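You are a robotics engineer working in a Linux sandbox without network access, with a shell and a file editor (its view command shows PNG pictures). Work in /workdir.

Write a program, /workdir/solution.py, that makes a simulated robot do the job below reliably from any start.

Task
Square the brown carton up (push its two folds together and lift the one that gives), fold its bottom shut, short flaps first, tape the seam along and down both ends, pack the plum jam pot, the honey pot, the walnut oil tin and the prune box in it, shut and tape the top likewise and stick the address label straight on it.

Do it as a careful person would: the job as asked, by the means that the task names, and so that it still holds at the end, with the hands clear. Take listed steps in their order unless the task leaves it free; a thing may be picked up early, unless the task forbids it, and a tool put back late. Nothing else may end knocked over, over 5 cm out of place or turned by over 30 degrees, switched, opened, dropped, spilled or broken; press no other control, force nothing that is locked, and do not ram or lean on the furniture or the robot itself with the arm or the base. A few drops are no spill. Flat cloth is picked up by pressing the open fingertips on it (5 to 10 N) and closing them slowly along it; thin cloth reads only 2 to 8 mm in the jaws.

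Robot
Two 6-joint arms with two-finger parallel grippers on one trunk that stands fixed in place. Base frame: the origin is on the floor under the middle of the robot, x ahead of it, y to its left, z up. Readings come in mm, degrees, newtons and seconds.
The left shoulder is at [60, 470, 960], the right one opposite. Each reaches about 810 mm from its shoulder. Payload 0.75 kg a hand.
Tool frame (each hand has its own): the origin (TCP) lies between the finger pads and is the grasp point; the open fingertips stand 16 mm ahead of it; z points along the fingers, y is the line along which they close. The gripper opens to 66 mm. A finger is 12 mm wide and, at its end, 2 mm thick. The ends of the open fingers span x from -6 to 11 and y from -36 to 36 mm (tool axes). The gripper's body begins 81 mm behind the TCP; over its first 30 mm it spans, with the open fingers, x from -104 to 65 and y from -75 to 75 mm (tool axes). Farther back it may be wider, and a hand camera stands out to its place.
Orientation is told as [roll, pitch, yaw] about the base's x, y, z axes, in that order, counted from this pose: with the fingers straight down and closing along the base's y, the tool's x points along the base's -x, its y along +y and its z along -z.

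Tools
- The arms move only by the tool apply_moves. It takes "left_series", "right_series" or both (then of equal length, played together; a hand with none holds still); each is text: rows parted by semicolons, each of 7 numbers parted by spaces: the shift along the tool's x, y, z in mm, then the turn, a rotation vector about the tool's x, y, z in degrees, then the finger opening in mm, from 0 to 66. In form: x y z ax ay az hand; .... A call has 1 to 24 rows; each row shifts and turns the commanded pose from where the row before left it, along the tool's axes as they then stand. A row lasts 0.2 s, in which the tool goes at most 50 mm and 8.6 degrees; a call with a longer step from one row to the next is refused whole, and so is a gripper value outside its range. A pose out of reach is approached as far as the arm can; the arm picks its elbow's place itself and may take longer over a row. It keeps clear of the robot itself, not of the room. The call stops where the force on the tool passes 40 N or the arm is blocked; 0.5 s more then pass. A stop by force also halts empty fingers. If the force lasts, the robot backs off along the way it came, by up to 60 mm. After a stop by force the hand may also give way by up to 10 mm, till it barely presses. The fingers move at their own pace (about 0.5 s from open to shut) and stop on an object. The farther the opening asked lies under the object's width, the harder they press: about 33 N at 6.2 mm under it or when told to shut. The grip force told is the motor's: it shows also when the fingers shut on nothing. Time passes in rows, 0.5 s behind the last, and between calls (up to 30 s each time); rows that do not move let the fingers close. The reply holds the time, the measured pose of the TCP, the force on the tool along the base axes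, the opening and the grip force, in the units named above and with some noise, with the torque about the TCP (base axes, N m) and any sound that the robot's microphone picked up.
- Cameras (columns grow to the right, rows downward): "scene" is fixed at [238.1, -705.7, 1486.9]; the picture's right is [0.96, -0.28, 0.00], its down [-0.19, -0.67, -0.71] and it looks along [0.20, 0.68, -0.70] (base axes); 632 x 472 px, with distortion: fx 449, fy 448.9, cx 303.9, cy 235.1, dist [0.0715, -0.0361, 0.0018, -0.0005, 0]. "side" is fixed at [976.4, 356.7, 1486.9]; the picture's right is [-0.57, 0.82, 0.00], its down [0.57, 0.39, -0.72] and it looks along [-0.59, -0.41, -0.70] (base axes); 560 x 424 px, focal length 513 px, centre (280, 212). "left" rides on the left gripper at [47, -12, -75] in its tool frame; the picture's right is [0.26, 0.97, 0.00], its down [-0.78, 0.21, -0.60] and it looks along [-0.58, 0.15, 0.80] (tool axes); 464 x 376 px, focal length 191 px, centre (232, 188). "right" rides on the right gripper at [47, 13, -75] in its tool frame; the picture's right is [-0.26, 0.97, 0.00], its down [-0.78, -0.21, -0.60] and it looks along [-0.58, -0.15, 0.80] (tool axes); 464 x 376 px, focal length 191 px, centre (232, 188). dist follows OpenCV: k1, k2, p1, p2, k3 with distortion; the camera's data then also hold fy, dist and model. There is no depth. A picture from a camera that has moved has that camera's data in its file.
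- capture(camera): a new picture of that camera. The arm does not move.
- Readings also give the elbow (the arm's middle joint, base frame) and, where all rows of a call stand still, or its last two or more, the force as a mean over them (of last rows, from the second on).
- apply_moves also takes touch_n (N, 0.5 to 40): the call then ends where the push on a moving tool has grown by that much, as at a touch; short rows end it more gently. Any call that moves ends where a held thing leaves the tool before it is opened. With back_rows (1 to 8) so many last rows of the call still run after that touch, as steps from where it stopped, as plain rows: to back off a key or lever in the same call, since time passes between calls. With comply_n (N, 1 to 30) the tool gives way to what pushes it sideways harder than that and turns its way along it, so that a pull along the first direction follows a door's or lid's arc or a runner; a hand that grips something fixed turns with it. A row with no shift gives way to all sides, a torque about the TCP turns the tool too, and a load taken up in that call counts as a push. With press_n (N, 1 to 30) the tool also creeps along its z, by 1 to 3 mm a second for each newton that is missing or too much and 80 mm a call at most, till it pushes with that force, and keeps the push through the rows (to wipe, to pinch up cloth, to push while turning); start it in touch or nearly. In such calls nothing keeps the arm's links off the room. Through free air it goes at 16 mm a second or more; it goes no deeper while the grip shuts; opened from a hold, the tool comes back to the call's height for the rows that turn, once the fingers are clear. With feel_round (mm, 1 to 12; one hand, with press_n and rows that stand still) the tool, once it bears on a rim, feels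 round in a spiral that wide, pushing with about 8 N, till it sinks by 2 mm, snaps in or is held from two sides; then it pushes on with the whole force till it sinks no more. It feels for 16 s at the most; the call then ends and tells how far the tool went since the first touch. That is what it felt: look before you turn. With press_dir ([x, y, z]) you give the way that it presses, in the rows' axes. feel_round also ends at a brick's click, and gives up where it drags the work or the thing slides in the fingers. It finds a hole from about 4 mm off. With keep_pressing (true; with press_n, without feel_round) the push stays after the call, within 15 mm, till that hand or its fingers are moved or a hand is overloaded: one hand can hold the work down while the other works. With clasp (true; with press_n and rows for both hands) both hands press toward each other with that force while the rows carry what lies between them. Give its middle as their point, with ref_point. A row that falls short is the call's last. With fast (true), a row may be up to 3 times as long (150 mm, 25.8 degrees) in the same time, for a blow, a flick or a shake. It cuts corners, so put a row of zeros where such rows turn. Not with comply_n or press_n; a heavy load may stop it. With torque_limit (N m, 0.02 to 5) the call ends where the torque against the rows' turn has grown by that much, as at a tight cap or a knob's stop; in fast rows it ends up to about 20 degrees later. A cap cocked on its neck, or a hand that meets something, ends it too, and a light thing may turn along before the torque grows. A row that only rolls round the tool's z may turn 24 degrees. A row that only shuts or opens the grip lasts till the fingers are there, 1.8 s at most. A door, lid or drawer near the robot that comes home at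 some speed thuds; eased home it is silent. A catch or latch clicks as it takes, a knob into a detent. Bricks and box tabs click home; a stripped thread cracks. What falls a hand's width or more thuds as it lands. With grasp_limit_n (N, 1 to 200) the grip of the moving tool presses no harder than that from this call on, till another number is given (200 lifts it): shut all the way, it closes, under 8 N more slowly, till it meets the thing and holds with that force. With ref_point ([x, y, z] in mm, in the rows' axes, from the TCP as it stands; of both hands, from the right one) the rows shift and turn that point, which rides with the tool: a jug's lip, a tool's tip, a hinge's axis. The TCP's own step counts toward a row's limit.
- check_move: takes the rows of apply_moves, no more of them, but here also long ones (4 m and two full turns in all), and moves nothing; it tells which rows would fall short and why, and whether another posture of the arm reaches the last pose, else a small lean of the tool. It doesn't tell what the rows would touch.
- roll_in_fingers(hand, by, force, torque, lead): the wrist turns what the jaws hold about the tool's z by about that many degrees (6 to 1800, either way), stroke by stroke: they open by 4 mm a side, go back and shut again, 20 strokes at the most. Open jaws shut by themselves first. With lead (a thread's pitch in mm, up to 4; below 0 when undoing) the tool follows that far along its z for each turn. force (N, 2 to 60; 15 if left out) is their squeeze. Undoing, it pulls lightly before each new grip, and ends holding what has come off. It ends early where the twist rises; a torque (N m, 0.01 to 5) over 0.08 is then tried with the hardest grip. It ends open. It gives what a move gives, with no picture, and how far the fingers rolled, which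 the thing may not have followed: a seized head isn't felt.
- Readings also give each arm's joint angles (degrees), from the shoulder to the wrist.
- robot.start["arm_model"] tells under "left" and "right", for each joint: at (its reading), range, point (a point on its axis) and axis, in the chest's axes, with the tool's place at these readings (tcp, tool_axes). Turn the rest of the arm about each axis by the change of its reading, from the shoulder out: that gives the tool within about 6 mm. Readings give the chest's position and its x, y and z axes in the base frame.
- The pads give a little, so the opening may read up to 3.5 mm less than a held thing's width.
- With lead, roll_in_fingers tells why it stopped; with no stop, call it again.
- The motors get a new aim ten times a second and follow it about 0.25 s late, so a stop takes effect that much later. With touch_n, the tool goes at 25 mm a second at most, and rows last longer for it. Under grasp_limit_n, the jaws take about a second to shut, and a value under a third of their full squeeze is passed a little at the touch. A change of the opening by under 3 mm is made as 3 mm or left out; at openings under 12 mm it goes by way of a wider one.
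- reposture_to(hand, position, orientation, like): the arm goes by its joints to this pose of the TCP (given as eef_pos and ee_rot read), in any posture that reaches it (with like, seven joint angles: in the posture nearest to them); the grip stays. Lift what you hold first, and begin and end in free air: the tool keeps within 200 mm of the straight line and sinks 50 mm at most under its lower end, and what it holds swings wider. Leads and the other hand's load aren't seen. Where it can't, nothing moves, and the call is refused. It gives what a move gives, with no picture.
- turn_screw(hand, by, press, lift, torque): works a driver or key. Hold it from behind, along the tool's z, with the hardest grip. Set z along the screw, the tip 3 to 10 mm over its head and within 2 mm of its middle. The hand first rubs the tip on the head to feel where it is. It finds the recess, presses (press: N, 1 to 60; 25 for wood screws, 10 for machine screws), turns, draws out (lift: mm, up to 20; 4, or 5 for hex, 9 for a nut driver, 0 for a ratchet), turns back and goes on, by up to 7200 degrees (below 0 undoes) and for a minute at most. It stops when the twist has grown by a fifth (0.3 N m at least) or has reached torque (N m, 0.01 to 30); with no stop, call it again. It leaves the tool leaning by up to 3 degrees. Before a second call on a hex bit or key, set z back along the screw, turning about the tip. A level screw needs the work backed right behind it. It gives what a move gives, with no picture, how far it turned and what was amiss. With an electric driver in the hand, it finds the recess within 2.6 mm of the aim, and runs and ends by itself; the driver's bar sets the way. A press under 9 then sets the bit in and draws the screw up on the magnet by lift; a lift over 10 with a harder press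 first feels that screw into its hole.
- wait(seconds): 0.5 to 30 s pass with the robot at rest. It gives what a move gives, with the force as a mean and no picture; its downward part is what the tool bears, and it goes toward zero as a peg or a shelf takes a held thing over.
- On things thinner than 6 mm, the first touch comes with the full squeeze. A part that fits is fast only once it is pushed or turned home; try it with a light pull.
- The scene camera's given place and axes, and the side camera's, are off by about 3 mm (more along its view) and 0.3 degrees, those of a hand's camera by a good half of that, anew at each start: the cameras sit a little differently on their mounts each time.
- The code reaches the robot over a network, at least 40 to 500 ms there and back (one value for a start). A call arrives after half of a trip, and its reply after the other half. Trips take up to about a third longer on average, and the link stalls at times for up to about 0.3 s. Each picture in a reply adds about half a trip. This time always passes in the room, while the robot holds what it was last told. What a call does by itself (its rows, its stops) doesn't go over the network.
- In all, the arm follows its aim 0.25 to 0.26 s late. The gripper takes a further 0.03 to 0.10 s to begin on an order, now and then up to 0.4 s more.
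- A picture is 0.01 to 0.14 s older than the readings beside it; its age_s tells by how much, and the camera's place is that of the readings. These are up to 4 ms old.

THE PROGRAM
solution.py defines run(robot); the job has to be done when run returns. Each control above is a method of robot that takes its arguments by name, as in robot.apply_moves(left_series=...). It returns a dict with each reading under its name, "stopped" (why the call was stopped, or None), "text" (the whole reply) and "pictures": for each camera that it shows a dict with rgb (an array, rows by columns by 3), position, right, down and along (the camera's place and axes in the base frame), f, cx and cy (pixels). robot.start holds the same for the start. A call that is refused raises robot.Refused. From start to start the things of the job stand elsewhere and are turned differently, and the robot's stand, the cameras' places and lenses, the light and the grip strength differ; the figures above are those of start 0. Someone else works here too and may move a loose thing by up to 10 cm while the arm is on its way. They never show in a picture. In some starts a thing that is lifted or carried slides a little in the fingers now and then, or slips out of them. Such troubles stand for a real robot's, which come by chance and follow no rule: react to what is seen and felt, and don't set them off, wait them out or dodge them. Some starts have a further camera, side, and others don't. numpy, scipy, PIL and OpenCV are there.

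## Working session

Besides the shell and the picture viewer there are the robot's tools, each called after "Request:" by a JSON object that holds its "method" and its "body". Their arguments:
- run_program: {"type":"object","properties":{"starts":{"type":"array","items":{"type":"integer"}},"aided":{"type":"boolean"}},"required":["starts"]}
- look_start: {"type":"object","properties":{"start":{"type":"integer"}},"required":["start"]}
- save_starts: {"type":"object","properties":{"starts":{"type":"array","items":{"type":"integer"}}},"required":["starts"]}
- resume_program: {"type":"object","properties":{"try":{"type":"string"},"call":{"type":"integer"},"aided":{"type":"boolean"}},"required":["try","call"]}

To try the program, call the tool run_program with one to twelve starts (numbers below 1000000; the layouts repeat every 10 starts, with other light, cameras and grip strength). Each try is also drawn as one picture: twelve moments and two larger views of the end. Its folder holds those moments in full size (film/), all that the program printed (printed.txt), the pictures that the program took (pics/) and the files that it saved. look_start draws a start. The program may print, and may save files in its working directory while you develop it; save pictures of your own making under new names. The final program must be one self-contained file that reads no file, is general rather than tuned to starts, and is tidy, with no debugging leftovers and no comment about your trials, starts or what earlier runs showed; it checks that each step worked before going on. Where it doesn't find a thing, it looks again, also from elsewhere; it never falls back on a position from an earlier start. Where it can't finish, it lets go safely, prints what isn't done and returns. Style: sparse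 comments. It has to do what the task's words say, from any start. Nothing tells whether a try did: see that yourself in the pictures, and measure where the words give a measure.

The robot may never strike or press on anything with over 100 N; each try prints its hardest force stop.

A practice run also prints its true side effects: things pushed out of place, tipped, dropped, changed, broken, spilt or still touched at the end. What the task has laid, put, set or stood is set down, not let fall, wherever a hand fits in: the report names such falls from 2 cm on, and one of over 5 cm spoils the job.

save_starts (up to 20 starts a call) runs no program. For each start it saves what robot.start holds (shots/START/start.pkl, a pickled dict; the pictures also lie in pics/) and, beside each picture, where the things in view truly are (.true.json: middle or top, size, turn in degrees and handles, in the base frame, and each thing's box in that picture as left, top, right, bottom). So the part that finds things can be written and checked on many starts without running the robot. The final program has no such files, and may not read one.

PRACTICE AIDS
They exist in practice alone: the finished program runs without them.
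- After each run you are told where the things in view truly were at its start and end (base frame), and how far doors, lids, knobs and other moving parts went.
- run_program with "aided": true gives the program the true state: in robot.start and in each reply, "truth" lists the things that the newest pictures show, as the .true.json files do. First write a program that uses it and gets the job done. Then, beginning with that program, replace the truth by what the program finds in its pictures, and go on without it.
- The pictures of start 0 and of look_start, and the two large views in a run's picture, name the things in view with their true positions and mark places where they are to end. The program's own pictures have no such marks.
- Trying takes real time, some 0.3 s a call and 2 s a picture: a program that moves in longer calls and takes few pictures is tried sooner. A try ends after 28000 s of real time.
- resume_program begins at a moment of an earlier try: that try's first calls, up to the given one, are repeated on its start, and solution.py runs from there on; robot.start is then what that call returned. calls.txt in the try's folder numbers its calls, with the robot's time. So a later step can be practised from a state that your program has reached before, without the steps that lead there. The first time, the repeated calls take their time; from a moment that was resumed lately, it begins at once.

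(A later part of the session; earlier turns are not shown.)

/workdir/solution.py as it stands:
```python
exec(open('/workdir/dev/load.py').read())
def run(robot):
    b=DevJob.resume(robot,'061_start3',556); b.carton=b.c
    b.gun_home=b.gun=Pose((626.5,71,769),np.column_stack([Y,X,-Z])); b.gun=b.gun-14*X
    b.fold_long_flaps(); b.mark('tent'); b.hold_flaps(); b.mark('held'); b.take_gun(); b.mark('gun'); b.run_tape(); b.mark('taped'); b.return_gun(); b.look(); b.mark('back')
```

```bash
cd /workdir; for r in 022 023 031 032 057 058 059 061; do echo "=== $r"; cat runs/${r}_start*/solution.py; done
```

```text
=== 022
exec(open('/workdir/dev/load.py').read())
def run(robot):
    b=Dev.fresh(robot,3); L=b.left; R=b.right
    def snap(t,cam='side'): b.pic(cam); b.show(t)
    hold=vec(482,-62,752)
    def RS(f,a=0): return rot_y(f)@rot_z(a)@axes(X,x=-Y)
    def low(g): return vec(2.5,g/2+1,16)
    def sp(x,z,y=-92,g=66): return Pose.placing(low(g),vec(x,y,z),RS(38))
    RL=axes(heading(-75,-50),x=Z)
    b.goto(R,sp(320,860)); b.goto(L,tip(hold+80*Z,RL)); b.move(L,(tip(hold+15*Z,RL),0)); b.move(L,tip(hold-2*Z,RL),speed=5); P0=L.aim
    for k in range(4): b.bear_down(L,7)
    snap('hold'); b.st(L)
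    b.move(R,sp(330,760),speed=15); b.move(R,sp(335,744),speed=5,rest=1); b.settle({R:sp(335,744)}); print(R.pose@low(66))
    b.move(R,R.aim+20*X,speed=4,rest=2); print(R.pose@low(66))
    cx=b.truth['c']['centre'][0]-50.5; dy=b.truth['c']['centre'][1]-35
    def arc(a,r,g=66,y=-92,f=38,t=0): return Pose.placing(low(g),vec(cx-r*cosd(a),y+dy,748+r*sind(a)),RS(f,t))
    b.lead({R:[arc(4,68),arc(10,63),arc(18,56),arc(26,50),arc(34,47),arc(38,46),arc(38,46)]}); print(R.pose@low(66),R.force); snap('a40',R)
    P=R.aim
    b.move(R,[(P@Pose((0,k*8,0)),66-16*k) for k in (1,2,3)]+[(P@Pose((0,31,0)),0)],speed=4,rest=3); b.st(R); snap('grip',R); b.mark('grip')
    b.move(L,P0,speed=8); b.move(L,P0+vec(0,0,25),speed=10); b.move(L,P0+vec(-20,170,120)); snap('unheld')
    cx=b.truth['c']['centre'][0]-50.5; dy=b.truth['c']['centre'][1]-35
    def flap(a,th=2,r=46,y=-92,t=0): return tip(vec(cx-r*cosd(a),y+dy+150*(1-cosd(th)),746+150*sind(th)+r*sind(a)),RS(a,t))
    b.lead({R:[flap(a) for a in (50,60,70,80,90,95,95)]}); b.st(R); snap('a95')
    b.lead({R:[flap(a) for a in (80,65,62)]}); snap('a62')
    b.set_grip(R,40); b.move(R,R.aim.ahead(-55),speed=10); snap('free'); b.mark('free')
=== 023
exec(open('/workdir/dev/load.py').read())
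def run(robot):
    b=Dev.resume(robot,'022_start3',46); L=b.left; R=b.right
    def snap(t,cam='side'): b.pic(cam); b.show(t)
    def RS(f,a=0): return rot_y(f)@rot_z(a)@axes(X,x=-Y)
    def K():
        c=b.truth['c']; return Pose(vec(*c['centre'][:2],742),rot_z(c['yaw']+90))@Pose((-50.5,0,0))
    def flap(k,a,th=2,r=42,y=-200,t=0): return k@tip(vec(-r*cosd(a),y+150*(1-cosd(th)),3.7+150*sind(th)+r*sind(a)),RS(a,t))
    k=K(); G=flap(k,41)
    b.move(R,(G.ahead(-55),30)); b.move(R,G,speed=10); b.settle({R:G}); b.set_grip(R,0); b.st(R); snap('grip')
    k=Pose((405,30,742))
    b.move(R,flap(k,41),speed=10); b.settle({R:flap(k,41)}); snap('dragged')
    b.move(R,flap(k,90),turn=4); b.settle({R:flap(k,90)}); b.st(R); snap('90')
    b.call('wait',seconds=20); b.st(R); snap('90w')
    b.move(R,flap(k,55),turn=4); b.set_grip(R,30); b.call('wait',seconds=1); snap('rel'); b.call('wait',seconds=20); snap('relw')
    k=K(); G=flap(k,52); b.move(R,G); b.set_grip(R,0)
    RP=axes(heading(-8,-41),x=Y); RP=axes(heading(-8,-41),x=-Y); pin=k@vec(-50,-65,2)
    b.goto(L,tip(pin+vec(-70,60,110),RP)); b.move(L,tip(pin+vec(-40,10,30),RP),speed=15);  b.move(L,tip(pin+vec(0,0,6),RP),speed=8); b.settle({L:tip(pin+vec(0,0,6),RP)}); b.move(L,L.aim-6*Z,speed=4); b.press({L:-15*Z},rest=1); print(L.pose@TIP,pin); b.st(L); snap('pin'); b.mark('pin')
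    b.lead({R:[flap(k,52,t) for t in (6,12,20,30,40,50)]},limit=25); b.st(R); snap('t50')
    b.lead({R:[flap(k,52,t) for t in (60,70,80,90,100,110,116,116)]}); b.st(R); print(L.pose@TIP); snap('t116'); b.mark('t116')
    b.move(R,[flap(k,52,t) for t in (105,95,90,80)],speed=8); b.st(R); snap('t80')
    b.set_grip(R,40); b.move(R,R.aim.ahead(-60),speed=10); snap('free'); b.mark('free')
=== 031
exec(open('/workdir/dev/load.py').read())
def run(robot):
    b=Dev.resume(robot,'030_start3',132); L=b.left; R=b.right; BB,FB=('back',BOTTOM),('front',BOTTOM)
    c0=b.snap('0',lying(454,16,0,67).but(folds={BB:-50})); x,y,az=420,-30,43
    g=c0.flap(*BB).inv@(R.pose@TIP); print(g)
    gr=lambda c:c.grasp(*BB,g[0],g[2],-1); gl=lambda c:c.grasp(*FB,-82,42,1)
    out=[]
    for s in np.linspace(0,1,13):
        psi=74*s; w=(az-90)*np.clip((s-0.2)/0.7,0,1)
        out.append(c0.but(Pose(c0.pose.p+(vec(x,y,0)-c0.pose.p)*s,rot_z(w)@rot_y(psi)@c0.pose.R),folds={BB:-50+9*(cosd(psi)-1.4*sind(psi))}).resting(18))
    b.move(R,[gr(c) for c in out[:7]],speed=15,rest=1); b.snap('half',out[6]); print('   ',desc(out[6]))
    b.move(R,[gr(c) for c in out[7:]],speed=15,rest=1); b.snap('up',out[-1]); print('   ',desc(out[-1]))
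    c=upright(x,y,az,67,{BB:-42}); b.move(R,gr(c),speed=8,rest=1); b.settle({R:gr(c)}); b.snap('down',c)
    c=upright(x,y,az,67,{BB:-30}); b.move(R,gr(c),speed=8,rest=1); b.settle({R:gr(c)}); c=b.snap('down',c); b.mark('stood')
    G=gl(c.but(folds={FB:-12})); b.goto(L,G.ahead(-80)); b.move(L,(G.ahead(-50),50)); b.move(L,G,speed=10); b.settle({L:G}); b.set_grip(L,0); b.st(L); b.snap('L')
    sq=lambda t:upright(x,y,az,t,{BB:-30,FB:-22},gap=3)
    def shear(ts):
        b.lead({R:[gr(sq(t)) for t in ts],L:[gl(sq(t)) for t in ts]},speed=10); b.st(L); b.st(R); b.snap(f't{ts[-1]}')
    shear([70,80,90,100,110]); shear([120,130,138,146,146]); b.mark('t146'); shear([130,115,100,90,90])
    b.set_grip(L,50); b.move(L,L.aim.ahead(-60)); b.snap('Lfree'); b.mark('Lfree')
=== 032
exec(open('/workdir/dev/load.py').read())
def run(robot):
    b=Dev.resume(robot,'031_start3',177); L=b.left; R=b.right; BB,FB=('back',BOTTOM),('front',BOTTOM)
    c=b.c; g=c.flap(*BB).inv@(R.pose@TIP); gr=lambda c:c.grasp(*BB,g[0],g[2],-1)
    b.goto(L,Pose((380,330,1080),DOWN))
    b.move(R,[gr(upright(420,-30,44,90,{BB:f})) for f in (-20,-10,0)],speed=8,turn=4); b.snap('0')
    b.move(R,[gr(upright(405,5,66,90,{BB:0},gap=3))],speed=12,turn=4); G=gr(upright(405,5,66,90,{BB:10})); b.move(R,G,speed=6); b.settle({R:G}); b.snap('10')
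    b.move(R,gr(upright(405,5,66,90,{BB:-3})),speed=6); b.set_grip(R,50); b.move(R,R.aim.ahead(-60)); c=b.snap('free',upright(405,5,66,90,{BB:-15})); b.mark('free')
    def hand(c,side,y,z,tilt=0,grip=66):
        roll=1 if side=='left' else -1
        Rm=rot_x(tilt)@axes(-Z,x=ROLL[side]*X); local=vec(2.5,0,16)+Y*np.sign(Rm[1,1])*grip/2
        return c.hinge(side,BOTTOM)@Pose.placing(local,vec(0,y,z),Rm)
    ROLL={'left':1,'right':1}; S={L:'left',R:'right'}
    def arc(c,side,a,r=46,tilt=12): return hand(c,side,r*sind(a)-4*cosd(a),r*cosd(a)+2*sind(a),tilt)
    if type(robot).__name__=='Fake':
        for a in S:
            for ro in (1,-1):
                ROLL[S[a]]=ro; ps=[hand(c,S[a],-30,95,12),hand(c,S[a],-28,46,12)]+[arc(c,S[a],k) for k in range(0,121,15)]; print(a.name,ro,[o[:3] for o in rate(a,ps)],ps[-1].R[:,0],ps[-1].R[:,2],file=__import__('sys').stderr)
        ROLL.update(left=1,right=1)
    for a in S: b.goto(a,hand(c,S[a],-30,95,12))
    b.follow({a:hand(c,S[a],-28,46,12) for a in S},speed=15); b.settle({a:hand(c,S[a],-28,46,12) for a in S})
    b.follow({a:[arc(c,S[a],k) for k in (0,15,30,45)] for a in S},speed=6,rest=1); b.snap('45'); b.st(L); b.st(R)
    b.follow({a:[arc(c,S[a],k) for k in (60,75,90,105,115)] for a in S},speed=6,rest=1); b.settle({a:arc(c,S[a],115) for a in S}); b.snap('115',cams=('left','right','scene')); b.st(L); b.st(R); b.mark('115')
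    b.follow({a:[arc(c,S[a],k) for k in (100,85,70,55)]+[hand(c,S[a],20,90,12)] for a in S},speed=10,rest=1); c=b.snap('rel',cams=('left','right','scene')); b.mark('rel')
=== 057
exec(open('/workdir/dev/load.py').read())
def run(robot):
    b=Dev.resume(robot,'056_start3',413); L=b.left; R=b.right; c=b.c; real=type(robot).__name__!='Fake'
    def W(p,az,r,t,ps=0,out=0,f=10):
        C=Pose(p,rot_z(az)@rot_x(180-r)); o={}
        for a,sg in ((L,1),(R,-1)):
            o[a]=tip(C@vec(sg*(113.5+22*sind(abs(t))+out),0,18),rot_z(ps)@C.R@axes(vec(-sg*cosd(t),0,sind(t)),y=-Z)),40,-sg*f*C.R[:,0]
        return o
    def J(ws,lag=None): return {a:[(w[a][0]+(lag[a] if lag else 0),*w[a][1:]) for w in ws] for a in (L,R)}
    p,az=c.pose.p,c.pose.yaw; mid=vec(420,-20,928); goal=vec(410,35,792.3); AZ=58
    turn=lambda s:W(mid,90,180*s,36*max(0,1-3*s)-36*max(0,3*s-2))
    rest=[W(p+25*Z,az+10,0,36,6)]+[turn(s) for s in np.linspace(0,1,13)]; lag={a:a.lag for a in (L,R)}
    b.follow(J(rest+[W(goal+30*Z,AZ,180,-36,6)],lag),speed=14); b.lead(J([W(goal+z*Z,AZ,180,-36,6) for z in (15,6,0)]))
    b.follow(J([W(goal,AZ,180,-36,6,0,0),W(goal+15*Z,AZ,180,-36,6,30,0),W(goal+110*Z,AZ,180,-36,6,45,0)]),speed=10,rest=1)
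    c=b.snap('free',upright(410,35,AZ,end=TOP)); b.mark('upright')
    def hand(c,side,y,z,tilt,lean,roll):
        Rm=rot_y(lean)@rot_x(tilt)@axes(-Z,x=roll*X); local=TIP+Y*np.sign(Rm[1,1])*33
        return c.hinge(side,TOP)@Pose.placing(local,vec(0,y,z),Rm)
    def bend(S,cfg,to):
        nonlocal c
        def arc(a,k,ro,r=50,load=1):
            T=(5.8 if S[a] in SHORT else 9)*(min(-k,12)+0.33*max(0,-k-12))*load
            return hand(c,S[a],r*sind(k)+3*cosd(k),r*cosd(k)-3*sind(k),*cfg[a],ro),66,-c.hinge(S[a],TOP).R@vec(0,cosd(k),-sind(k))*T/r
        ro={}
        for a in S:
            a.grip=66; rs={r:[hand(c,S[a],33,110,*cfg[a],r),hand(c,S[a],33,50,*cfg[a],r)]+[arc(a,k,r)[0] for k in (0,-35,to)] for r in (1,-1)}
            got=b.travel(a,*rs.values()); ro[a]=[r for r in rs if rs[r] is got][0]
        print(ro.values())
        b.follow({a:hand(c,S[a],30,50,*cfg[a],ro[a]) for a in S},speed=15); b.settle({a:hand(c,S[a],25,50,*cfg[a],ro[a]) for a in S})
        b.follow({a:[arc(a,k,ro[a]) for k in np.linspace(0,to,6)] for a in S},speed=6,rest=1); b.snap('out',cams=('scene',))
        b.follow({a:[arc(a,to+25,ro[a],load=0),hand(c,S[a],-15,110,*cfg[a],ro[a])] for a in S},speed=12,rest=1); c=b.snap('rel',c.but(folds={(s,TOP):-38 for s in S.values()}))
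    bend({L:'left',R:'right'},{L:(12,0),R:(12,0)},-70); b.mark('short')
    b.travel(R,tip(vec(400,-200,1030),axes(heading(60,-60),x=-Z)))
    bend({L:'back',R:'front'},{L:(18,0),R:(8,-28)},-70); b.mark('long')
=== 058
exec(open('/workdir/dev/load.py').read())
def run(robot):
    b=Dev.resume(robot,'057_start3',437); L=b.left; R=b.right; c=b.c; real=type(robot).__name__!='Fake'
    def hand(c,side,y,z,tilt,lean,roll):
        Rm=rot_y(lean)@rot_x(tilt)@axes(-Z,x=roll*X); local=TIP+Y*np.sign(Rm[1,1])*33
        return c.hinge(side,TOP)@Pose.placing(local,vec(0,y,z),Rm)
    def bend(S,cfg,to):
        nonlocal c
        def arc(a,k,ro,r=55,load=1):
            T=(5.8 if S[a] in SHORT else 9)*(min(-k,12)+0.33*max(0,-k-12))*load
            return hand(c,S[a],r*sind(k)+3*cosd(k),r*cosd(k)-3*sind(k),*cfg[a],ro),66,-c.hinge(S[a],TOP).R@vec(0,cosd(k),-sind(k))*T/r
        ro={}
        for a in S:
            a.grip=66; rs={r:[hand(c,S[a],33,110,*cfg[a],r),hand(c,S[a],33,50,*cfg[a],r)]+[arc(a,k,r)[0] for k in (0,-35,to)] for r in (1,-1)}
            got=b.travel(a,*rs.values()); ro[a]=[r for r in rs if rs[r] is got][0]
        b.follow({a:hand(c,S[a],30,60,*cfg[a],ro[a]) for a in S},speed=15); b.lead({a:[hand(c,S[a],y,55,*cfg[a],ro[a]) for y in (25,12)] for a in S})
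        b.lead({a:[arc(a,k,ro[a]) for k in np.linspace(0,to,7)] for a in S},limit=25); b.snap('out',cams=('scene',))
        b.follow({a:[arc(a,to+25,ro[a],load=0),hand(c,S[a],-15,110,*cfg[a],ro[a])] for a in S},speed=12,rest=1); c=b.snap('rel',c.but(folds={(s,TOP):-38 for s in S.values()}))
    b.travel(R,tip(vec(400,-200,1030),axes(heading(60,-60),x=-Z)))
    bend({L:'back',R:'front'},{L:(18,0),R:(8,-28)},-75); b.mark('long')
    b.travel(R,tip(vec(420,-200,1020),axes(heading(80,-55),x=-Z)))
    floor=Pose((*c.pose.p[:2],747),rot_z(c.pose.yaw))
    b.pic('side'); T=dict(b.truth)
    goods={'prune box':((499,349),58,45,40,(-61,0,0,15)),'walnut oil tin':((502,276),138,40,60,(68,-1,180,20)),'plum jam pot':((407,256),0,52,62,(8,-42,78,25)),'honey pot':((384,364),0,52,62,(8,42,89,-12))}
    b.things.pop('goods')
    half={n:vec(26 if 'pot' in n else {45:42.5,40:35}[g[2]],g[2]/2,g[3]/2) for n,g in goods.items()}
    for n,(p,yaw,w,h,_) in goods.items(): b.things[n]=[(Pose((*p,740+h/2),rot_z(yaw+90)),half[n])]
    for n,(p,yaw,w,h,(u,v,ps,lam)) in goods.items():
        G=Pose((0,0,h-6),axes(vec(-sind(lam),0,-cosd(lam)),x=X)); P=floor@Pose((u,v,0),rot_z(ps))@G
        turns=[yaw+90,yaw-90] if 'pot' not in n else [c.pose.yaw+ps+d for d in (0,30,-30)]
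        picks=[Pose((*p,740),rot_z(t))@G for t in turns]
        del b.things[n]; L.grip=min(66,w+22)
        r=b.travel(L,*[[K+70*Z,K,K+190*Z,P+175*Z,P] for K in picks]); K=r[1]
        b.lead({L:[K+45*Z,K+30*Z,K+12*Z,K]}); b.st(L,'at'); b.set_grip(L,0); b.st(L,'grip')
        b.move(L,[K+30*Z,K+190*Z,P+175*Z],speed=25,rest=1); b.st(L,'over'); b.pic(L)
        b.lead({L:[P+120*Z,P+85*Z,P+72*Z]},speed=15); b.st(L,'in'); b.lead({L:[P+45*Z,P+20*Z,P+6*Z,P-1*Z]},speed=10); print('   down',floor.inv@L.pose.p,floor.inv@P.p)
        b.set_grip(L,w+9); b.move(L,[L.aim+30*Z,L.aim+150*Z],speed=15,rest=1); L.grip=66
        cc=b.snap(n,cams=('left','side'))
        if real:
            f=Pose((*cc.pose.p[:2],747),rot_z(cc.pose.yaw)); print('   ',[(k[:5],(f.inv@vec(*t['centre'])).round().tolist(),round(wrap(t['yaw']-cc.pose.yaw)),t['tilt']) for k,t in b.truth.items() if k in goods and norm((f.inv@vec(*t['centre']))[:2])<120])
        floor=Pose((*cc.pose.p[:2],747),rot_z(cc.pose.yaw)); b.mark(n)
=== 059
exec(open('/workdir/dev/load.py').read())
def run(robot):
    b=Dev.resume(robot,'058_start3',479); L=b.left; R=b.right; c=b.c; real=type(robot).__name__!='Fake'
    floor=Pose((*c.pose.p[:2],747),rot_z(c.pose.yaw))
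    goods={'plum jam pot':((407,256),0,52,62,(8,-44,85,18)),'honey pot':((384,364),0,52,62,(8,44,90,-13)),'walnut oil tin':((499,269),141,40,60,(70,0,180,14))}
    def near(P,reach=560):
        for k in range(0,40,2):
            Q=P.turned(k*np.cross(Z,unit((L.shoulder-P.p)*vec(1,1,0))),P.p)
            if norm(Q.ahead(-200).p-L.shoulder)<reach: break
        return Q
    for n,(p,yaw,w,h,(u,v,ps,lam)) in goods.items():
        G=Pose((0,0,h-6),axes(vec(-sind(lam),0,-cosd(lam)),x=X)); P=floor@Pose((u,v,0),rot_z(ps))@G
        turns=[yaw+90,yaw-90] if 'pot' not in n else [c.pose.yaw+ps+d for d in (0,30,-30)]
        picks=[Pose((*p,740),rot_z(t))@G for t in turns]; up=lambda z:near(P+z*Z,565 if z>80 else 575)
        del b.things[n]; L.grip=min(66,w+22)
        r=b.travel(L,*[[K+70*Z,K,K+190*Z,up(175),up(120),up(0)] for K in picks]); K=r[1]
        b.lead({L:[K+45*Z,K+30*Z,K+12*Z,K]}); b.set_grip(L,0); b.st(L,'grip')
        b.move(L,[K+30*Z,K+190*Z,up(175),up(120)],speed=25)
        b.lead({L:[up(90),up(76),up(74)]},speed=15); print('   in',floor.inv@L.pose.p-floor.inv@P.p); b.lead({L:[up(45),up(20)]},speed=10); b.settle({L:up(1)},tolerance=3); print('   down',floor.inv@L.pose.p-floor.inv@P.p,up(0).gap(P))
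        b.set_grip(L,w+9); b.move(L,[L.aim+30*Z,up(100),up(150)],speed=15,rest=1); L.grip=66
        cc=b.snap(n,cams=('left','side'))
        if real:
            f=Pose((*cc.pose.p[:2],747),rot_z(cc.pose.yaw)); print('   ',[(k[:5],(f.inv@vec(*t['centre'])).round().tolist(),round(wrap(t['yaw']-cc.pose.yaw)),t['tilt']) for k,t in b.truth.items() if k in goods and norm((f.inv@vec(*t['centre']))[:2])<120])
        floor=Pose((*cc.pose.p[:2],747),rot_z(cc.pose.yaw))
    b.mark('packed'); c=b.c; S={L:'left',R:'right'}
    def hand(side,y,z,tilt=0,grip=66):
        Rm=rot_x(tilt)@axes(-Z,x=X); local=vec(2.5,0,16)+Y*np.sign(Rm[1,1])*grip/2
        return c.hinge(side,TOP)@Pose.placing(local,vec(0,y,z),Rm)
    def arc(side,a,r=52,load=1):
        T=5.8*(12+0.33*abs(a))*load
        return hand(side,r*sind(a)-4*cosd(a),r*cosd(a)+2*sind(a),14),66,c.hinge(side,TOP).R@vec(0,cosd(a),-sind(a))*T/r
    for a in S: a.grip=66; b.travel(a,[hand(S[a],-68,95,14),hand(S[a],-65,50,14)]+[arc(S[a],k)[0] for k in (0,110)])
    b.lead({a:[hand(S[a],-66,55,14),hand(S[a],-52,50,14),(hand(S[a],-30,50,14),66,1.2*c.hinge(S[a],TOP).R[:,1])] for a in S})
    b.lead({a:[arc(S[a],k) for k in (-5,15,35,60,85,100,113)] for a in S},limit=20); b.snap('113',cams=('left','right','scene')); b.mark('113')
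    b.follow({a:[arc(S[a],k,load=l) for k,l in ((90,.3),(60,0))]+[hand(S[a],40,100,14)] for a in S},speed=10,rest=1); c=b.snap('rel',cams=('left','right','scene')); b.mark('rel')
=== 061
exec(open('/workdir/dev/load.py').read())
def run(robot):
    b=Dev.resume(robot,'058_start3',479); L=b.left; R=b.right; c=b.c; real=type(robot).__name__!='Fake'
    floor=Pose((*c.pose.p[:2],747),rot_z(c.pose.yaw))
    goods={'plum jam pot':((407,256),0,52,62,(5,-44,85,18)),'honey pot':((384,364),0,52,62,(5,44,90,-13)),'walnut oil tin':((499,269),141,40,60,(70,0,180,14))}
    def near(P,reach=560):
        for k in range(0,40,2):
            Q=P.turned(k*np.cross(Z,unit((L.shoulder-P.p)*vec(1,1,0))),P.p)
            if norm(Q.ahead(-200).p-L.shoulder)<reach: break
        return Q
    for n,(p,yaw,w,h,(u,v,ps,lam)) in goods.items():
        G=Pose((0,0,h-6),axes(vec(-sind(lam),0,-cosd(lam)),x=X)); P=floor@Pose((u,v,0),rot_z(ps))@G
        turns=[yaw+90,yaw-90] if 'pot' not in n else [c.pose.yaw+ps+d for d in (0,30,-30)]
        picks=[Pose((*p,740),rot_z(t))@G for t in turns]; up=lambda z:near(P+z*Z,565 if z>80 else 575)
        del b.things[n]; L.grip=min(66,w+22)
        r=b.travel(L,*[[K+70*Z,K,K+190*Z,up(175),up(120),up(0)] for K in picks]); K=r[1]
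        b.pic(L)
        if real and n in b.truth: d=vec(*b.truth[n]['centre'][:2],0)-vec(*p,0); print('   moved',d); K=K+d; b.move(L,K+70*Z)
        b.lead({L:[K+45*Z,K+30*Z,K+12*Z,K]}); b.set_grip(L,0); b.st(L,'grip')
        b.move(L,[K+30*Z,K+190*Z,up(175),up(120)],speed=25)
        b.lead({L:[up(90),up(76),up(74)]},speed=15); print('   in',floor.inv@L.pose.p-floor.inv@P.p); b.lead({L:[up(45),up(20)]},speed=10); b.settle({L:up(1)},tolerance=3); print('   down',floor.inv@L.pose.p-floor.inv@P.p,up(0).gap(P))
        b.set_grip(L,w+9); b.move(L,[L.aim+30*Z,up(100),up(150)],speed=15,rest=1); L.grip=66
        cc=b.snap(n,cams=('left',))
        if real:
            f=Pose((*cc.pose.p[:2],747),rot_z(cc.pose.yaw)); print('   ',[(k[:5],(f.inv@vec(*t['centre'])).round().tolist(),round(wrap(t['yaw']-cc.pose.yaw)),t['tilt']) for k,t in b.truth.items() if k in goods and norm((f.inv@vec(*t['centre']))[:2])<120])
        floor=Pose((*cc.pose.p[:2],747),rot_z(cc.pose.yaw))
    b.mark('packed'); c=b.c; S={L:'left',R:'right'}
    def hand(side,y,z,tilt=0,grip=66):
        Rm=rot_x(tilt)@axes(-Z,x=X); local=vec(2.5,0,16)+Y*np.sign(Rm[1,1])*grip/2
        return c.hinge(side,TOP)@Pose.placing(local,vec(0,y,z),Rm)
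    def arc(side,a,r=52,load=1):
        T=5.8*(12+0.33*abs(a))*load
        return hand(side,r*sind(a)-4*cosd(a),r*cosd(a)+2*sind(a),14),66,c.hinge(side,TOP).R@vec(0,cosd(a),-sind(a))*T/r
    for a in S: a.grip=66; b.travel(a,[hand(S[a],-68,95,14),hand(S[a],-65,50,14)]+[arc(S[a],k)[0] for k in (0,110)])
    b.lead({a:[hand(S[a],-66,55,14),hand(S[a],-52,50,14),(hand(S[a],-30,50,14),66,1.2*c.hinge(S[a],TOP).R[:,1])] for a in S})
    b.lead({a:[arc(S[a],k) for k in (-5,15,35,60,85,100,113)] for a in S},limit=20); b.snap('113',cams=('scene',)); b.mark('113')
    b.follow({a:[arc(S[a],k,load=l) for k,l in ((90,.3),(60,0))]+[hand(S[a],40,100,14)] for a in S},speed=10,rest=1); c=b.snap('rel',cams=('scene',)); b.mark('rel')
    ALL=('left','right','scene')
    S={L:'back',R:'front'}; az=c.pose.yaw; U=c.pose.R[:,0]
    RM={L:axes(heading(az-90,-48),x=-Z),R:axes(heading(az+48,-42),x=-Z)}
    def pt(a,y,z,u=0): return tip(c.hinge(S[a],TOP)@vec(0,y,z)+u*U,RM[a])
    def larc(a,k,r=58,load=1,down=0):
        T=9.0*(12+0.33*abs(k))*load
        return pt(a,r*sind(k)-7*cosd(k),r*cosd(k)+7*sind(k)),0,c.hinge(S[a],TOP).R@vec(0,cosd(k),-sind(k))*T/r-down*Z
    def rep(t):
        cc=b.snap(t)
        for a in S: H=cc.hinge(S[a],TOP); print('   ',a.name,H.inv@(a.pose@TIP),(a.pose.p-a.aim.p)@H.R)
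    R.grip=0; L.grip=0
    for a in S: b.travel(a,[pt(a,-85,70),pt(a,-60,50)]+[larc(a,k)[0] for k in (0,90)])
    b.lead({a:[pt(a,-72,52),pt(a,-58,48)] for a in S}); rep('ready')
    for k in (-30,-15,0,12,24,36,48,60,75,88):
        b.lead({a:larc(a,k,58-max(0,k-48)*0.2,down=1) for a in S},limit=25)
        if k in (0,24,48,88): rep(k)
    b.mark('shut')
    b.follow({a:[larc(a,k,50,load=l) for k,l in ((75,.6),(60,.2),(45,0))]+[pt(a,0,80)] for a in S},speed=8,rest=1); c=b.snap('tent'); b.mark('tent')
    b.travel(L,tip(vec(330,230,980),axes(heading(-40,-50),x=-Z)))
    RM[R]=axes(heading(az+40,-36),x=-Z)
    top=lambda z:tip(c.pose@vec(70,0,50.5+z),RM[R])
    b.move(R,[(R.aim+25*Z,66),top(85)]); b.settle({R:top(62)})
    b.lead({R:[(top(z),66,-f*Z) for z,f in ((45,2),(32,6),(20,9),(7,12))]}); b.press({R:-15*Z},rest=1); c=b.snap('held',cams=ALL); b.st(R); print(c.pose.inv@(R.pose@TIP)); b.mark('held')
```

View /workdir/start0/pics/000_scene.png

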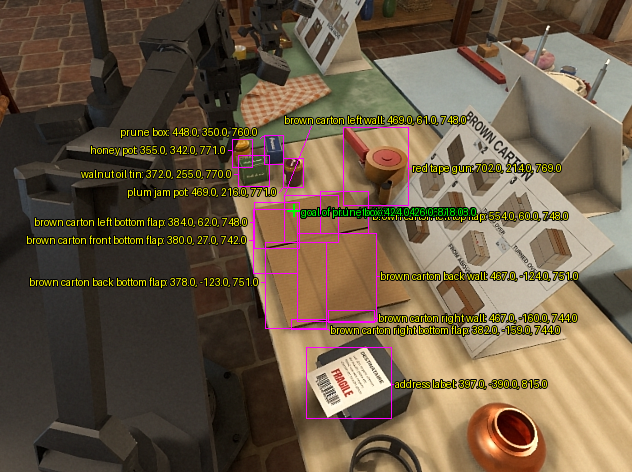

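```bash
cd /workdir; for r in 012 033 034 037 038 045 046 047 048; do echo "=== $r"; cat runs/${r}_start*/solution.py; done
```

```text
=== 012
import sys; sys.path.insert(0,'/workdir/dev')
from base import *
def run(robot):
    b=Bot(robot); L=b.L; R=b.Rr; rng=np.random.default_rng(1)
    b.pic('scene','p_scene0')
    b.go(R=(V(300,-400,1050),DOWN),v=45)
    for a,sg in ((L,1),(R,-1)):
        n=0
        while n<30:
            p=V(rng.uniform(330,560),sg*rng.uniform(-60,330),rng.uniform(930,1050))
            z=az_el(rng.uniform(-180,180),-rng.uniform(45,90)); Rm=frame(z,x=az_el(rng.uniform(0,360),0))
            if (Rm@CAM[a.name][1][:,2])[2]>-0.45 or hand_pts(a.name,p,Rm,66)[:,0].max()>680: continue
            ok=True; q=a.q; rv=rotvec(a.cR.T@Rm)
            if np.linalg.norm(rv)>110: continue
            for k in np.linspace(0.1,1,10):
                q,e=a.kin.ik(a.cp+(p-a.cp)*k,a.cR@from_rotvec(rv*k),q)
                ok&=e<0.5 and q[4]>20 and q[2]>30 and (np.minimum(q-a.kin.rng[:,0],a.kin.rng[:,1]-q)>8).all()
            if not ok: continue
            b.go(**{a.name[0].upper():(p,Rm)},v=40,w=8); b.log('move')
            b.call('wait',seconds=1); b.log('wait')
            b.pic(a.name,f'p_{a.name}{n}'); n+=1
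        b.repo(a,V(300,sg*450,1050),DOWN)
    b.pic('scene','p_scene1'); b.pic('side','p_side1')
    b.mark('end')
import sys; sys.path.insert(0,'/workdir/dev')
from base import *
def run(robot):
    b=Bot(robot); L=b.L; R=b.Rr; rng=np.random.default_rng(1)
    b.pic('scene','p_scene0')
    b.go(R=(V(300,-400,1050),DOWN),v=45)
    for a,sg in ((L,1),(R,-1)):
        n=0
        while n<30:
            p=V(rng.uniform(330,560),sg*rng.uniform(-60,330),rng.uniform(930,1050))
            z=az_el(rng.uniform(-180,180),-rng.uniform(45,90)); Rm=frame(z,x=az_el(rng.uniform(0,360),0))
            if (Rm@CAM[a.name][1][:,2])[2]>-0.45 or hand_pts(a.name,p,Rm,66)[:,0].max()>680: continue
            ok=True; q=a.q; rv=rotvec(a.cR.T@Rm)
            if np.linalg.norm(rv)>110: continue
            for k in np.linspace(0.1,1,10):
                q,e=a.kin.ik(a.cp+(p-a.cp)*k,a.cR@from_rotvec(rv*k),q)
                ok&=e<0.5 and q[4]>20 and q[2]>30 and (np.minimum(q-a.kin.rng[:,0],a.kin.rng[:,1]-q)>8).all()
            if not ok: continue
            b.go(**{a.name[0].upper():(p,Rm)},v=40,w=8); b.log('move')
            b.call('wait',seconds=1); b.log('wait')
            b.pic(a.name,f'p_{a.name}{n}'); n+=1
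        b.repo(a,V(300,sg*450,1050),DOWN)
    b.pic('scene','p_scene1'); b.pic('side','p_side1')
    b.mark('end')
=== 033
exec(open('/workdir/dev/load.py').read())
def run(robot):
    b=Dev.resume(robot,'032_start3',191); L=b.left; R=b.right; c=b.c; S={L:'left',R:'right'}
    def hand(side,y,z,tilt=0,grip=66):
        Rm=rot_x(tilt)@axes(-Z,x=X); local=vec(2.5,0,16)+Y*np.sign(Rm[1,1])*grip/2
        return c.hinge(side,BOTTOM)@Pose.placing(local,vec(0,y,z),Rm)
    def arc(side,a,r=48,load=1):
        T=5.8*(min(a,12)+0.33*max(0,a-12))*load
        return hand(side,r*sind(a)-4*cosd(a),r*cosd(a)+2*sind(a),12+8*min(1,a/120)),66,c.hinge(side,BOTTOM).R@vec(0,cosd(a),-sind(a))*T/r
    for a in S: a.grip=66; b.goto(a,hand(S[a],-30,95,12))
    b.follow({a:hand(S[a],-28,48,12) for a in S},speed=15); b.settle({a:hand(S[a],-28,48,12) for a in S})
    def rep(t):
        cc=b.snap(t)
        for a in S: print('   ',a.name,cc.hinge(S[a],BOTTOM).inv@(a.pose@vec(2.5,-a.width/2,16)),a.pose.p-a.aim.p,a.width)
    b.follow({a:[arc(S[a],k) for k in (0,15,30,45)] for a in S},speed=6,rest=1); rep('45')
    b.follow({a:[arc(S[a],k) for k in (60,75,90)] for a in S},speed=6,rest=1); rep('90')
    b.follow({a:[arc(S[a],k) for k in (105,118)] for a in S},speed=6,rest=1); rep('118'); b.mark('118')
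    b.follow({a:[arc(S[a],k) for k in (130,138)] for a in S},speed=6,rest=1); rep('138')
    b.follow({a:[(hand(S[a],27,-39,20,w),w,-3*Z) for w in (55,44)]+[(hand(S[a],23,-41,20,24),24,-3*Z)] for a in S},speed=6,rest=2); rep('pinch'); b.mark('pinch')
    b.follow({a:[(hand(S[a],32,-34,20,50),50,-3*Z)]+[arc(S[a],k,load=l) for k,l in ((120,.5),(105,.2),(90,0))]+[hand(S[a],42,60,15)] for a in S},speed=10,rest=1); c=b.snap('rel',cams=('left','right','scene')); b.mark('rel')
=== 034
exec(open('/workdir/dev/load.py').read())
def run(robot):
    b=Dev.resume(robot,'033_start3',208); L=b.left; R=b.right; c=b.c; S={L:'left',R:'right'}; ALL=('left','right','scene')
    def hand(side,y,z,tilt=0,grip=66):
        Rm=rot_x(tilt)@axes(-Z,x=X); local=vec(2.5,0,16)+Y*np.sign(Rm[1,1])*grip/2
        return c.hinge(side,BOTTOM)@Pose.placing(local,vec(0,y,z),Rm)
    def arc(side,a,r=48,load=1):
        T=5.8*(min(a,12)+0.33*max(0,a-12))*load
        return hand(side,r*sind(a)-4*cosd(a),r*cosd(a)+2*sind(a),12+8*min(1,a/120)),66,c.hinge(side,BOTTOM).R@vec(0,cosd(a),-sind(a))*T/r
    c1=upright(412,25,52,87,c.folds); M=c1.pose@c.pose.inv
    b.follow({a:(M@a.aim,a.grip,0*Z) for a in S},speed=8,turn=3,rest=1); c=b.snap('yawed',c1)
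    b.follow({a:[(hand(S[a],32,-34,20,50),50,-3*Z)]+[arc(S[a],k,load=l) for k,l in ((120,.5),(105,.2),(90,0))]+[hand(S[a],42,45,12)] for a in S},speed=10,rest=1)
    b.travel(L,tip(vec(380,200,1030),axes(heading(-40,-50),x=-Z))); b.travel(R,tip(vec(440,-130,1030),axes(heading(95,-45),x=-Z))); c=b.snap('rel',cams=ALL); b.mark('rel')
    S={L:'front',R:'back'}; az=c.pose.yaw
    RM={L:axes(heading(az-90,-50),x=-Z),R:axes(heading(az+48,-42),x=-Z)}
    def pt(a,y,z,u=0): return tip(c.hinge(S[a],BOTTOM)@vec(0,y,z)+u*c.pose.R[:,0],RM[a])
    def larc(a,k,r=52,load=1,u=0):
        T=8.0*(min(k+6,12)+0.33*max(0,k-6))*load
        return pt(a,r*sind(k)-7*cosd(k),r*cosd(k)+7*sind(k),u),0,c.hinge(S[a],BOTTOM).R@vec(0,cosd(k),-sind(k))*T/r
    def rep(t):
        cc=b.snap(t)
        for a in S: print('   ',a.name,cc.hinge(S[a],BOTTOM).inv@(a.pose@TIP),a.pose.p-a.aim.p,a.force)
    b.follow({a:[(pt(a,-40,100),0),pt(a,-30,52)] for a in S},speed=15); b.settle({a:pt(a,-30,52) for a in S})
    b.follow({a:[larc(a,k) for k in (-6,10,25,45)] for a in S},speed=6,rest=1); rep('45')
    b.follow({a:[larc(a,k) for k in (60,75,90)] for a in S},speed=6,rest=1); rep('90'); b.mark('90')
    b.follow({a:[larc(a,k) for k in (100,110)] for a in S},speed=4,rest=1); rep('110')
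    b.follow({a:[larc(a,k,load=l) for k,l in ((90,.6),(70,.3),(50,0))]+[pt(a,10,80)] for a in S},speed=8,rest=1); c=b.snap('rel',cams=ALL); b.mark('rel')
=== 037
exec(open('/workdir/dev/load.py').read())
def run(robot):
    b=Dev.resume(robot,'034_start3',220); L=b.left; R=b.right; c=b.c; ALL=('left','right','scene')
    S={L:'front',R:'back'}; az=c.pose.yaw; U=c.pose.R[:,0]
    RM={L:axes(heading(az-80,-45),x=-Z),R:axes(heading(az+48,-42),x=-Z)}
    def pt(a,y,z,u=0): return tip(c.hinge(S[a],BOTTOM)@vec(0,y,z)+u*U,RM[a])
    def larc(a,k,r=58,load=1,down=0):
        T=9.0*(min(k+6,12)+0.33*max(0,k-6))*load
        return pt(a,r*sind(k)-7*cosd(k),r*cosd(k)+7*sind(k)),0,c.hinge(S[a],BOTTOM).R@vec(0,cosd(k),-sind(k))*T/r-down*Z
    def rep(t):
        cc=b.snap(t)
        for a in S: H=cc.hinge(S[a],BOTTOM); print('   ',a.name,H.inv@(a.pose@TIP),(a.pose.p-a.aim.p)@H.R,a.force@H.R)
    R.grip=0; L.grip=0
    b.travel(R,[pt(R,-35,10),pt(R,-8,0)]); b.travel(L,[pt(L,-35,70),pt(L,-25,56)])
    b.settle({L:pt(L,-22,60),R:pt(R,-7,0)}); rep('ready')
    for k in (0,12,24,36,48,60,75,90):
        w=larc(L,k,58-max(0,k-48)*0.2,down=1); b.lead({L:w,R:(pt(R,-7,0),0,-w[2]*vec(1,1,0))},limit=25)
        if k in (12,24,48,90): rep(k)
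    b.mark('front')
    b.follow({L:[larc(L,k,50,load=l) for k,l in ((75,.6),(60,.2),(45,0))]+[pt(L,5,60),pt(L,-25,30),pt(L,-15,0)],R:[(pt(R,-12,0),0,0*Z)]*3+[pt(R,-30,0),pt(R,-30,58),pt(R,-24,58)]},speed=10,rest=1); c=b.snap('half')
    b.settle({R:pt(R,-22,58),L:pt(L,-8,0)})
    for k in (0,12,24,36,48,60,75,90):
        w=larc(R,k,58-max(0,k-48)*0.2,down=1); b.lead({R:w,L:(pt(L,-8,0),0,-w[2]*vec(1,1,0))},limit=25)
    rep(k)
    b.follow({R:[larc(R,k,50,load=l) for k,l in ((75,.6),(60,.2),(45,0))]+[pt(R,15,75)],L:[(pt(L,-12,0),0,0*Z)]*3+[pt(L,-50,30)]},speed=8,rest=1); c=b.snap('tent'); b.mark('tent')
    RM[R]=axes(heading(az+40,-36),x=-Z); side=c.hinge('back',BOTTOM).R[:,1]
    top=lambda z:tip(c.pose@vec(70,0,-50.5-z),RM[R])
    b.move(R,[(R.aim+25*Z,66),top(85)]); b.settle({R:top(62)})
    b.lead({R:[(top(z),66,-f*Z) for z,f in ((45,2),(32,6),(20,9),(7,12))]}); b.press({R:-15*Z},rest=1); c=b.snap('held',cams=ALL); b.st(R); print(c.pose.inv@(R.pose@TIP)); b.mark('held')
=== 038
exec(open('/workdir/dev/load.py').read())
def run(robot):
    b=Dev.resume(robot,'037_start3',271); L=b.left; R=b.right; c=b.c; ALL=('left','right','scene','side')
    G=Pose((630,62,769),np.column_stack([Y,X,-Z])); P=G@Pose((178,30,0),rot_y(-34)@rot_z(180)); P=P.turned(-19*Y,P.p)
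    del b.things['gun']; L.grip=50
    def gun(tag):
        b.snap(tag,cams=('scene','side')); b.st(L)
        if not hasattr(robot,'dry'): g=true_gun(b.truth,L.pose@H.inv); h=g.inv@L.pose; print('   H',h.p,to_rotvec(h.R@rot_z(180)),'roller',(g.p-top)@c.pose.R)
    az=c.pose.yaw; U=c.pose.R[:,0]; top=c.pose.p+52.3*Z
    H=Pose((178,30,0),rot_y(-44)@rot_z(180))
    b.travel(L,[P.ahead(-60)+20*Z,P.ahead(-45),P]); b.move(L,[P.ahead(-45),P],speed=12); b.settle({L:P}); b.pic(L); b.set_grip(L,0); gun('grip')
    L.load=H.inv@GUNPTS
    b.move(L,[(P+20*Z,0,4.5*Z),P+120*Z+vec(-10,20,0),P+230*Z+vec(-60,30,0)],speed=12,rest=1); gun('lifted'); b.pic(L); b.mark('lifted')
    def GP(u,z,be): return gunpose(top+u*U+z*Z,az,be)@H
    b.travel(L,[GP(-150,-40,92),GP(-124,-40,92),GP(-124,0,90),GP(-110,12,85),GP(0,12,80),GP(110,12,60),GP(124,-40,25)]); b.settle({L:GP(-150,-40,92)})
    gun('start'); b.pic(L); b.mark('start')
=== 045
exec(open('/workdir/dev/load.py').read())
def run(robot):
    b=Dev.resume(robot,'041_start3',292); L=b.left; R=b.right; c=b.c; real=type(robot).__name__!='Fake'
    az=c.pose.yaw; U=c.pose.R[:,0]; top=c.pose.p+52.3*Z; T=Pose(top,rot_z(az))
    def gun(tag,cams=('side',)):
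        b.snap(tag,cams=cams)
        if real:
            g=true_gun(b.truth,L.pose@b.H.inv); h=g.inv@L.pose; print('   H',h.p,to_rotvec(h.R@rot_z(180)),'roller',T.inv@g.p,'rigid',T.inv@(L.pose@b.H.inv.p),'fz',L.force[2],'R',T.inv@(R.pose@TIP)); return h
        return b.H
    def GP(u,z,be,fu=0,fz=0): return gunpose(top+u*U+z*Z,az,be)@b.H,0,4.5*Z+fu*U+fz*Z
    for k in range(3): b.call('wait',seconds=7); h=gun('wait')
    b.H=Pose(h.p,rot_y(to_rotvec(h.R@rot_z(180))[1])@rot_z(180)); L.push_at=b.H.inv.p
    b.settle({L:GP(-140,-60,95)[0]}); gun('start'); b.mark('start')
    b.lead({L:[GP(-124,-60,95),GP(-116,-60,95,2),GP(-116,-60,95,3)]}); gun('wall')
    b.lead({L:[GP(-116,-40,95,3,3),GP(-116,-20,95,2,3),GP(-116,-5,95,2,3)]}); gun('wall3'); b.mark('wall')
    b.lead({L:[GP(-116,10,92,2,3),GP(-113,20,90,2,3),GP(-103,22,90,2,1),GP(-92,12,88,3,-4),GP(-80,10,88,3,-8)]}); gun('top'); b.mark('top')
    b.press({R:-5*Z},rest=1); b.press({R:0*Z},rest=1); gun('R0')
    for k in range(3): b.move(R,R.aim+12*Z,speed=6,rest=1); gun('up')
=== 046
exec(open('/workdir/dev/load.py').read())
def run(robot):
    b=Dev.resume(robot,'045_start3',320); L=b.left; R=b.right; c=b.c; real=type(robot).__name__!='Fake'
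    az=c.pose.yaw; U=c.pose.R[:,0]; top=c.pose.p+52.3*Z; T=Pose(top,rot_z(az))
    def gun(tag,cams=('side',)):
        b.snap(tag,cams=cams)
        if real:
            g=true_gun(b.truth,L.pose@b.H.inv); h=g.inv@L.pose; print('   H',h.p,to_rotvec(h.R@rot_z(180)),'roller',T.inv@g.p,'rigid',T.inv@(L.pose@b.H.inv.p),'fz',L.force[2],'R',T.inv@(R.pose@TIP)); return h
        return b.H
    def GP(u,z,be,fu=0,fz=0): return gunpose(top+u*U+z*Z,az,be)@b.H,0,4.5*Z+fu*U+fz*Z
    b.press({R:0*Z}); b.move(R,[R.aim+25*Z,R.aim.ahead(-50)+vec(50,-60,20)]); gun('Rfree')
    b.lead({L:[GP(u,10,85,2,-8) for u in (-50,-25,0)]}); gun('mid')
    b.lead({L:[GP(u,10,be,2,-7) for u,be in ((30,80),(60,72),(85,65))]}); c=gun('end') and b.c; b.mark('end')
    RM=axes(heading(az+25,-42),x=-Z); hold=lambda z:tip(c.pose@vec(-55,0,-50.5-z),RM)
    b.move(R,[hold(50)]); b.lead({R:[hold(20),(hold(5),66,-4*Z)]}); b.press({R:-13*Z},rest=1); gun('held',('side','right')); b.mark('held')
=== 047
exec(open('/workdir/dev/load.py').read())
def run(robot):
    b=Dev.resume(robot,'046_start3',339); L=b.left; R=b.right; c=b.c; real=type(robot).__name__!='Fake'
    az=c.pose.yaw; U=c.pose.R[:,0]; top=c.pose.p+52.3*Z; T=Pose(top,rot_z(az))
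    def gun(tag,cams=('side','right')):
        b.snap(tag,cams=cams)
        if real:
            g=true_gun(b.truth,L.pose@b.H.inv); h=g.inv@L.pose; print('   H',h.p,to_rotvec(h.R@rot_z(180)),'roller',T.inv@g.p,'rigid',T.inv@(L.pose@b.H.inv.p),'f',L.force@T.R); return h
        return b.H
    def GP(u,z,be,fu=0,fz=0): return gunpose(top+u*U+z*Z,az,be)@b.H,0,4.5*Z+fu*U+fz*Z
    L.lag*=0
    b.lead({L:[GP(85,12,68,2,-3),GP(100,12,60,2,-3)]}); gun('a')
    b.lead({L:[GP(112,13,50,2,-2),GP(122,9,40,2,-1)]}); gun('b'); b.mark('edge')
    b.lead({L:[GP(124,-3,32,0,-2),GP(121,-18,30,-2,-2)]}); gun('c')
    b.lead({L:[GP(119,-38,30,-2,-2),GP(119,-56,30,-3,-2)]}); gun('d'); b.mark('down')
    for be in (42,54,64,72): b.lead({L:GP(120,-56,be,-3,0)}); gun(be)
    b.lead({L:[GP(140,-56,60),GP(165,-40,60)]}); gun('off'); b.mark('off')
=== 048
exec(open('/workdir/dev/load.py').read())
def run(robot):
    b=Dev.resume(robot,'047_start3',374); L=b.left; R=b.right; c=b.c; real=type(robot).__name__!='Fake'
    az=c.pose.yaw; U=c.pose.R[:,0]; top=c.pose.p+52.3*Z; T=Pose(top,rot_z(az))
    G=Pose((626.5,71,769),np.column_stack([Y,X,-Z])); H=b.H
    def gun(tag,cams=('side',)):
        b.snap(tag,cams=cams)
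        if real:
            g=true_gun(b.truth,L.pose@b.H.inv); h=g.inv@L.pose; print('   H',h.p,to_rotvec(h.R@rot_z(180)),'roller',g.p,to_rotvec(g.R@G.R.T)); return h
        return b.H
    b.pic(L); b.move(L,L.aim+90*Z); gun('up',('side','left'))
    P=(G@H-15*X); P=P.turned(-12*Y,P.p)
    b.press({R:0*Z}); b.move(R,[R.aim+25*Z,R.aim.ahead(-50)+vec(50,-60,20)])
    b.travel(L,[P+120*Z,P]); gun('over'); b.lead({L:[P+60*Z,P+30*Z,P+14*Z,P+6*Z]}); gun('low'); b.move(L,(P+L.lag,0,0*Z),rest=1); gun('down')
    b.set_grip(L,45); gun('open'); L.load=np.zeros((0,3)); b.move(L,[L.aim.ahead(-30),L.aim.ahead(-60)+30*Z],speed=12); gun('free'); L.grip=66
    b.things['gun']=[(Pose((665,211,769)),vec(63,154,29))]
    b.travel(L,look_pose(L,top+200*U+vec(-70,70,60),top+110*U-30*Z,down=-Z)); b.pic(L); b.mark('taped')
```

```bash
cd /workdir; python - <<'E'
import json
for n in (0,3):
    d=json.load(open(f'shots/{n}/pics/000_scene.true.json'))
    print(d.keys())
    for t in d['things']:
        if 'carton' not in t['name'] or t['name']=='brown carton': print(t)
E
ls runs/048_start3; cat runs/048_start3/printed.txt | tail -20
```

```text
dict_keys(['time_s', 'things'])
{'name': 'brown carton', 'centre': [469.0, 26.0, 742.0], 'size': [220.0, 101.0, 4.0], 'yaw': -91.0, 'tilt': 0, 'foot_top_z': [740.0, 743.0]}
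{'name': 'plum jam pot', 'centre': [469.0, 216.0, 771.0], 'size': [52.0, 52.0, 62.0], 'yaw': -115.0, 'tilt': 0, 'foot_top_z': [740.0, 802.0], 'box': [283, 158, 303, 187]}
{'name': 'honey pot', 'centre': [355.0, 342.0, 771.0], 'size': [52.0, 52.0, 62.0], 'yaw': 12.0, 'tilt': 0, 'foot_top_z': [740.0, 802.0], 'box': [232, 139, 252, 167]}
{'name': 'walnut oil tin', 'centre': [372.0, 255.0, 770.0], 'size': [40.0, 70.0, 60.0], 'yaw': -86.0, 'tilt': 0, 'foot_top_z': [740.0, 800.0], 'box': [238, 155, 269, 186]}
{'name': 'prune box', 'centre': [448.0, 350.0, 760.0], 'size': [45.0, 85.0, 40.0], 'yaw': 174.0, 'tilt': 0, 'foot_top_z': [740.0, 780.0], 'box': [264, 135, 283, 164]}
{'name': 'address label', 'centre': [397.0, -390.0, 815.0], 'size': [76.0, 114.0, 0.0], 'yaw': -80.0, 'tilt': 0, 'foot_top_z': [814.0, 816.0], 'box': [306, 347, 391, 418]}
{'name': 'red tape gun', 'centre': [702.0, 214.0, 769.0], 'size': [307.0, 125.0, 58.0], 'yaw': -85.0, 'tilt': 0, 'foot_top_z': [740.0, 798.0], 'handles': [[676.0, 305.0, 769.0]], 'box': [343, 127, 408, 205]}
dict_keys(['time_s', 'things'])
{'name': 'brown carton', 'centre': [473.0, 35.0, 742.0], 'size': [220.0, 101.0, 4.0], 'yaw': -90.0, 'tilt': 0, 'foot_top_z': [740.0, 743.0]}
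{'name': 'plum jam pot', 'centre': [407.0, 255.0, 771.0], 'size': [52.0, 52.0, 62.0], 'yaw': -152.0, 'tilt': 0, 'foot_top_z': [740.0, 802.0], 'box': [163, 172, 185, 206]}
{'name': 'honey pot', 'centre': [384.0, 364.0, 771.0], 'size': [52.0, 52.0, 62.0], 'yaw': 133.0, 'tilt': 0, 'foot_top_z': [740.0, 802.0]}
{'name': 'walnut oil tin', 'centre': [505.0, 248.0, 770.0], 'size': [40.0, 70.0, 60.0], 'yaw': 145.0, 'tilt': 0, 'foot_top_z': [740.0, 800.0], 'box': [198, 157, 221, 193]}
{'name': 'prune box', 'centre': [498.0, 345.0, 760.0], 'size': [45.0, 85.0, 40.0], 'yaw': 54.0, 'tilt': 0, 'foot_top_z': [740.0, 780.0], 'box': [170, 146, 209, 169]}
{'name': 'address label', 'centre': [410.0, -340.0, 815.0], 'size': [76.0, 114.0, 0.0], 'yaw': -90.0, 'tilt': 0, 'foot_top_z': [814.0, 816.0], 'box': [283, 343, 368, 421]}
{'name': 'red tape gun', 'centre': [677.0, 211.0, 769.0], 'size': [307.0, 125.0, 58.0], 'yaw': -90.0, 'tilt': 0, 'foot_top_z': [740.0, 798.0], 'handles': [[660.0, 305.0, 769.0]], 'box': [238, 123, 311, 209]}
calls.txt
film
film.png
log.pkl
pics
printed.txt
solution.py
state_398.pkl
v0375.pkl
v0377.pkl
v0378.pkl
v0383.pkl
v0388.pkl
v0390.pkl
v0392.pkl
v0394.pkl
v0397.pkl
  >> 376 None ['heard: snap']
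up 378 p[403.7  20.9 866.4] az52.1 up[0.0, 0.0, -1.0] sh87 fb=90 bb=90 lb=93 rb=91
   H [182.4  32.1  -3.1] [ -3.7 -45.3  -4.4] roller [526.6 162.3 961.1] [ 19.8 -96.9 -81.2]
over 383 p[403.8  20.9 866.5] az52.0 up[-0.0, -0.0, -1.0] sh87 fb=90 bb=90 lb=93 rb=91
   H [182.9  34.2  -3. ] [ -0.7 -57.7   0.6] roller [619.1  58.6 851.9] [ 9.2 -9.1  2.1]
low 388 p[403.8  20.9 866.5] az52.0 up[-0.0, -0.0, -1.0] sh87 fb=90 bb=90 lb=93 rb=91
   H [183.6  34.6  -4.7] [  0.2 -49.3   0.1] roller [620.9  66.9 770.3] [  0.2 -10.    2.4]
down 390 p[403.8  20.9 866.5] az52.0 up[-0.0, -0.0, -1.0] sh87 fb=90 bb=90 lb=93 rb=91
   H [183.1  34.5  -4.5] [ -0.8 -47.6   0.2] roller [617.2  68.5 769.5] [-1.2 -9.9  1.4]
open 392 p[403.8  20.9 866.5] az52.0 up[-0.0, -0.0, -1.0] sh87 fb=90 bb=90 lb=93 rb=91
   H [186.3  31.4   7.3] [ -9.6 -47.5   7.3] roller [618.  67. 769.] [ 0.  -0.   2.3]
free 394 p[403.8  20.9 866.5] az52.0 up[-0.0, -0.0, -1.0] sh87 fb=90 bb=90 lb=93 rb=91
   H [229.7  25.4 -61.5] [ -9.6 -47.4   7.6] roller [617.9  67.  769. ] [-0.   0.   2.3]
MARK taped 398
```

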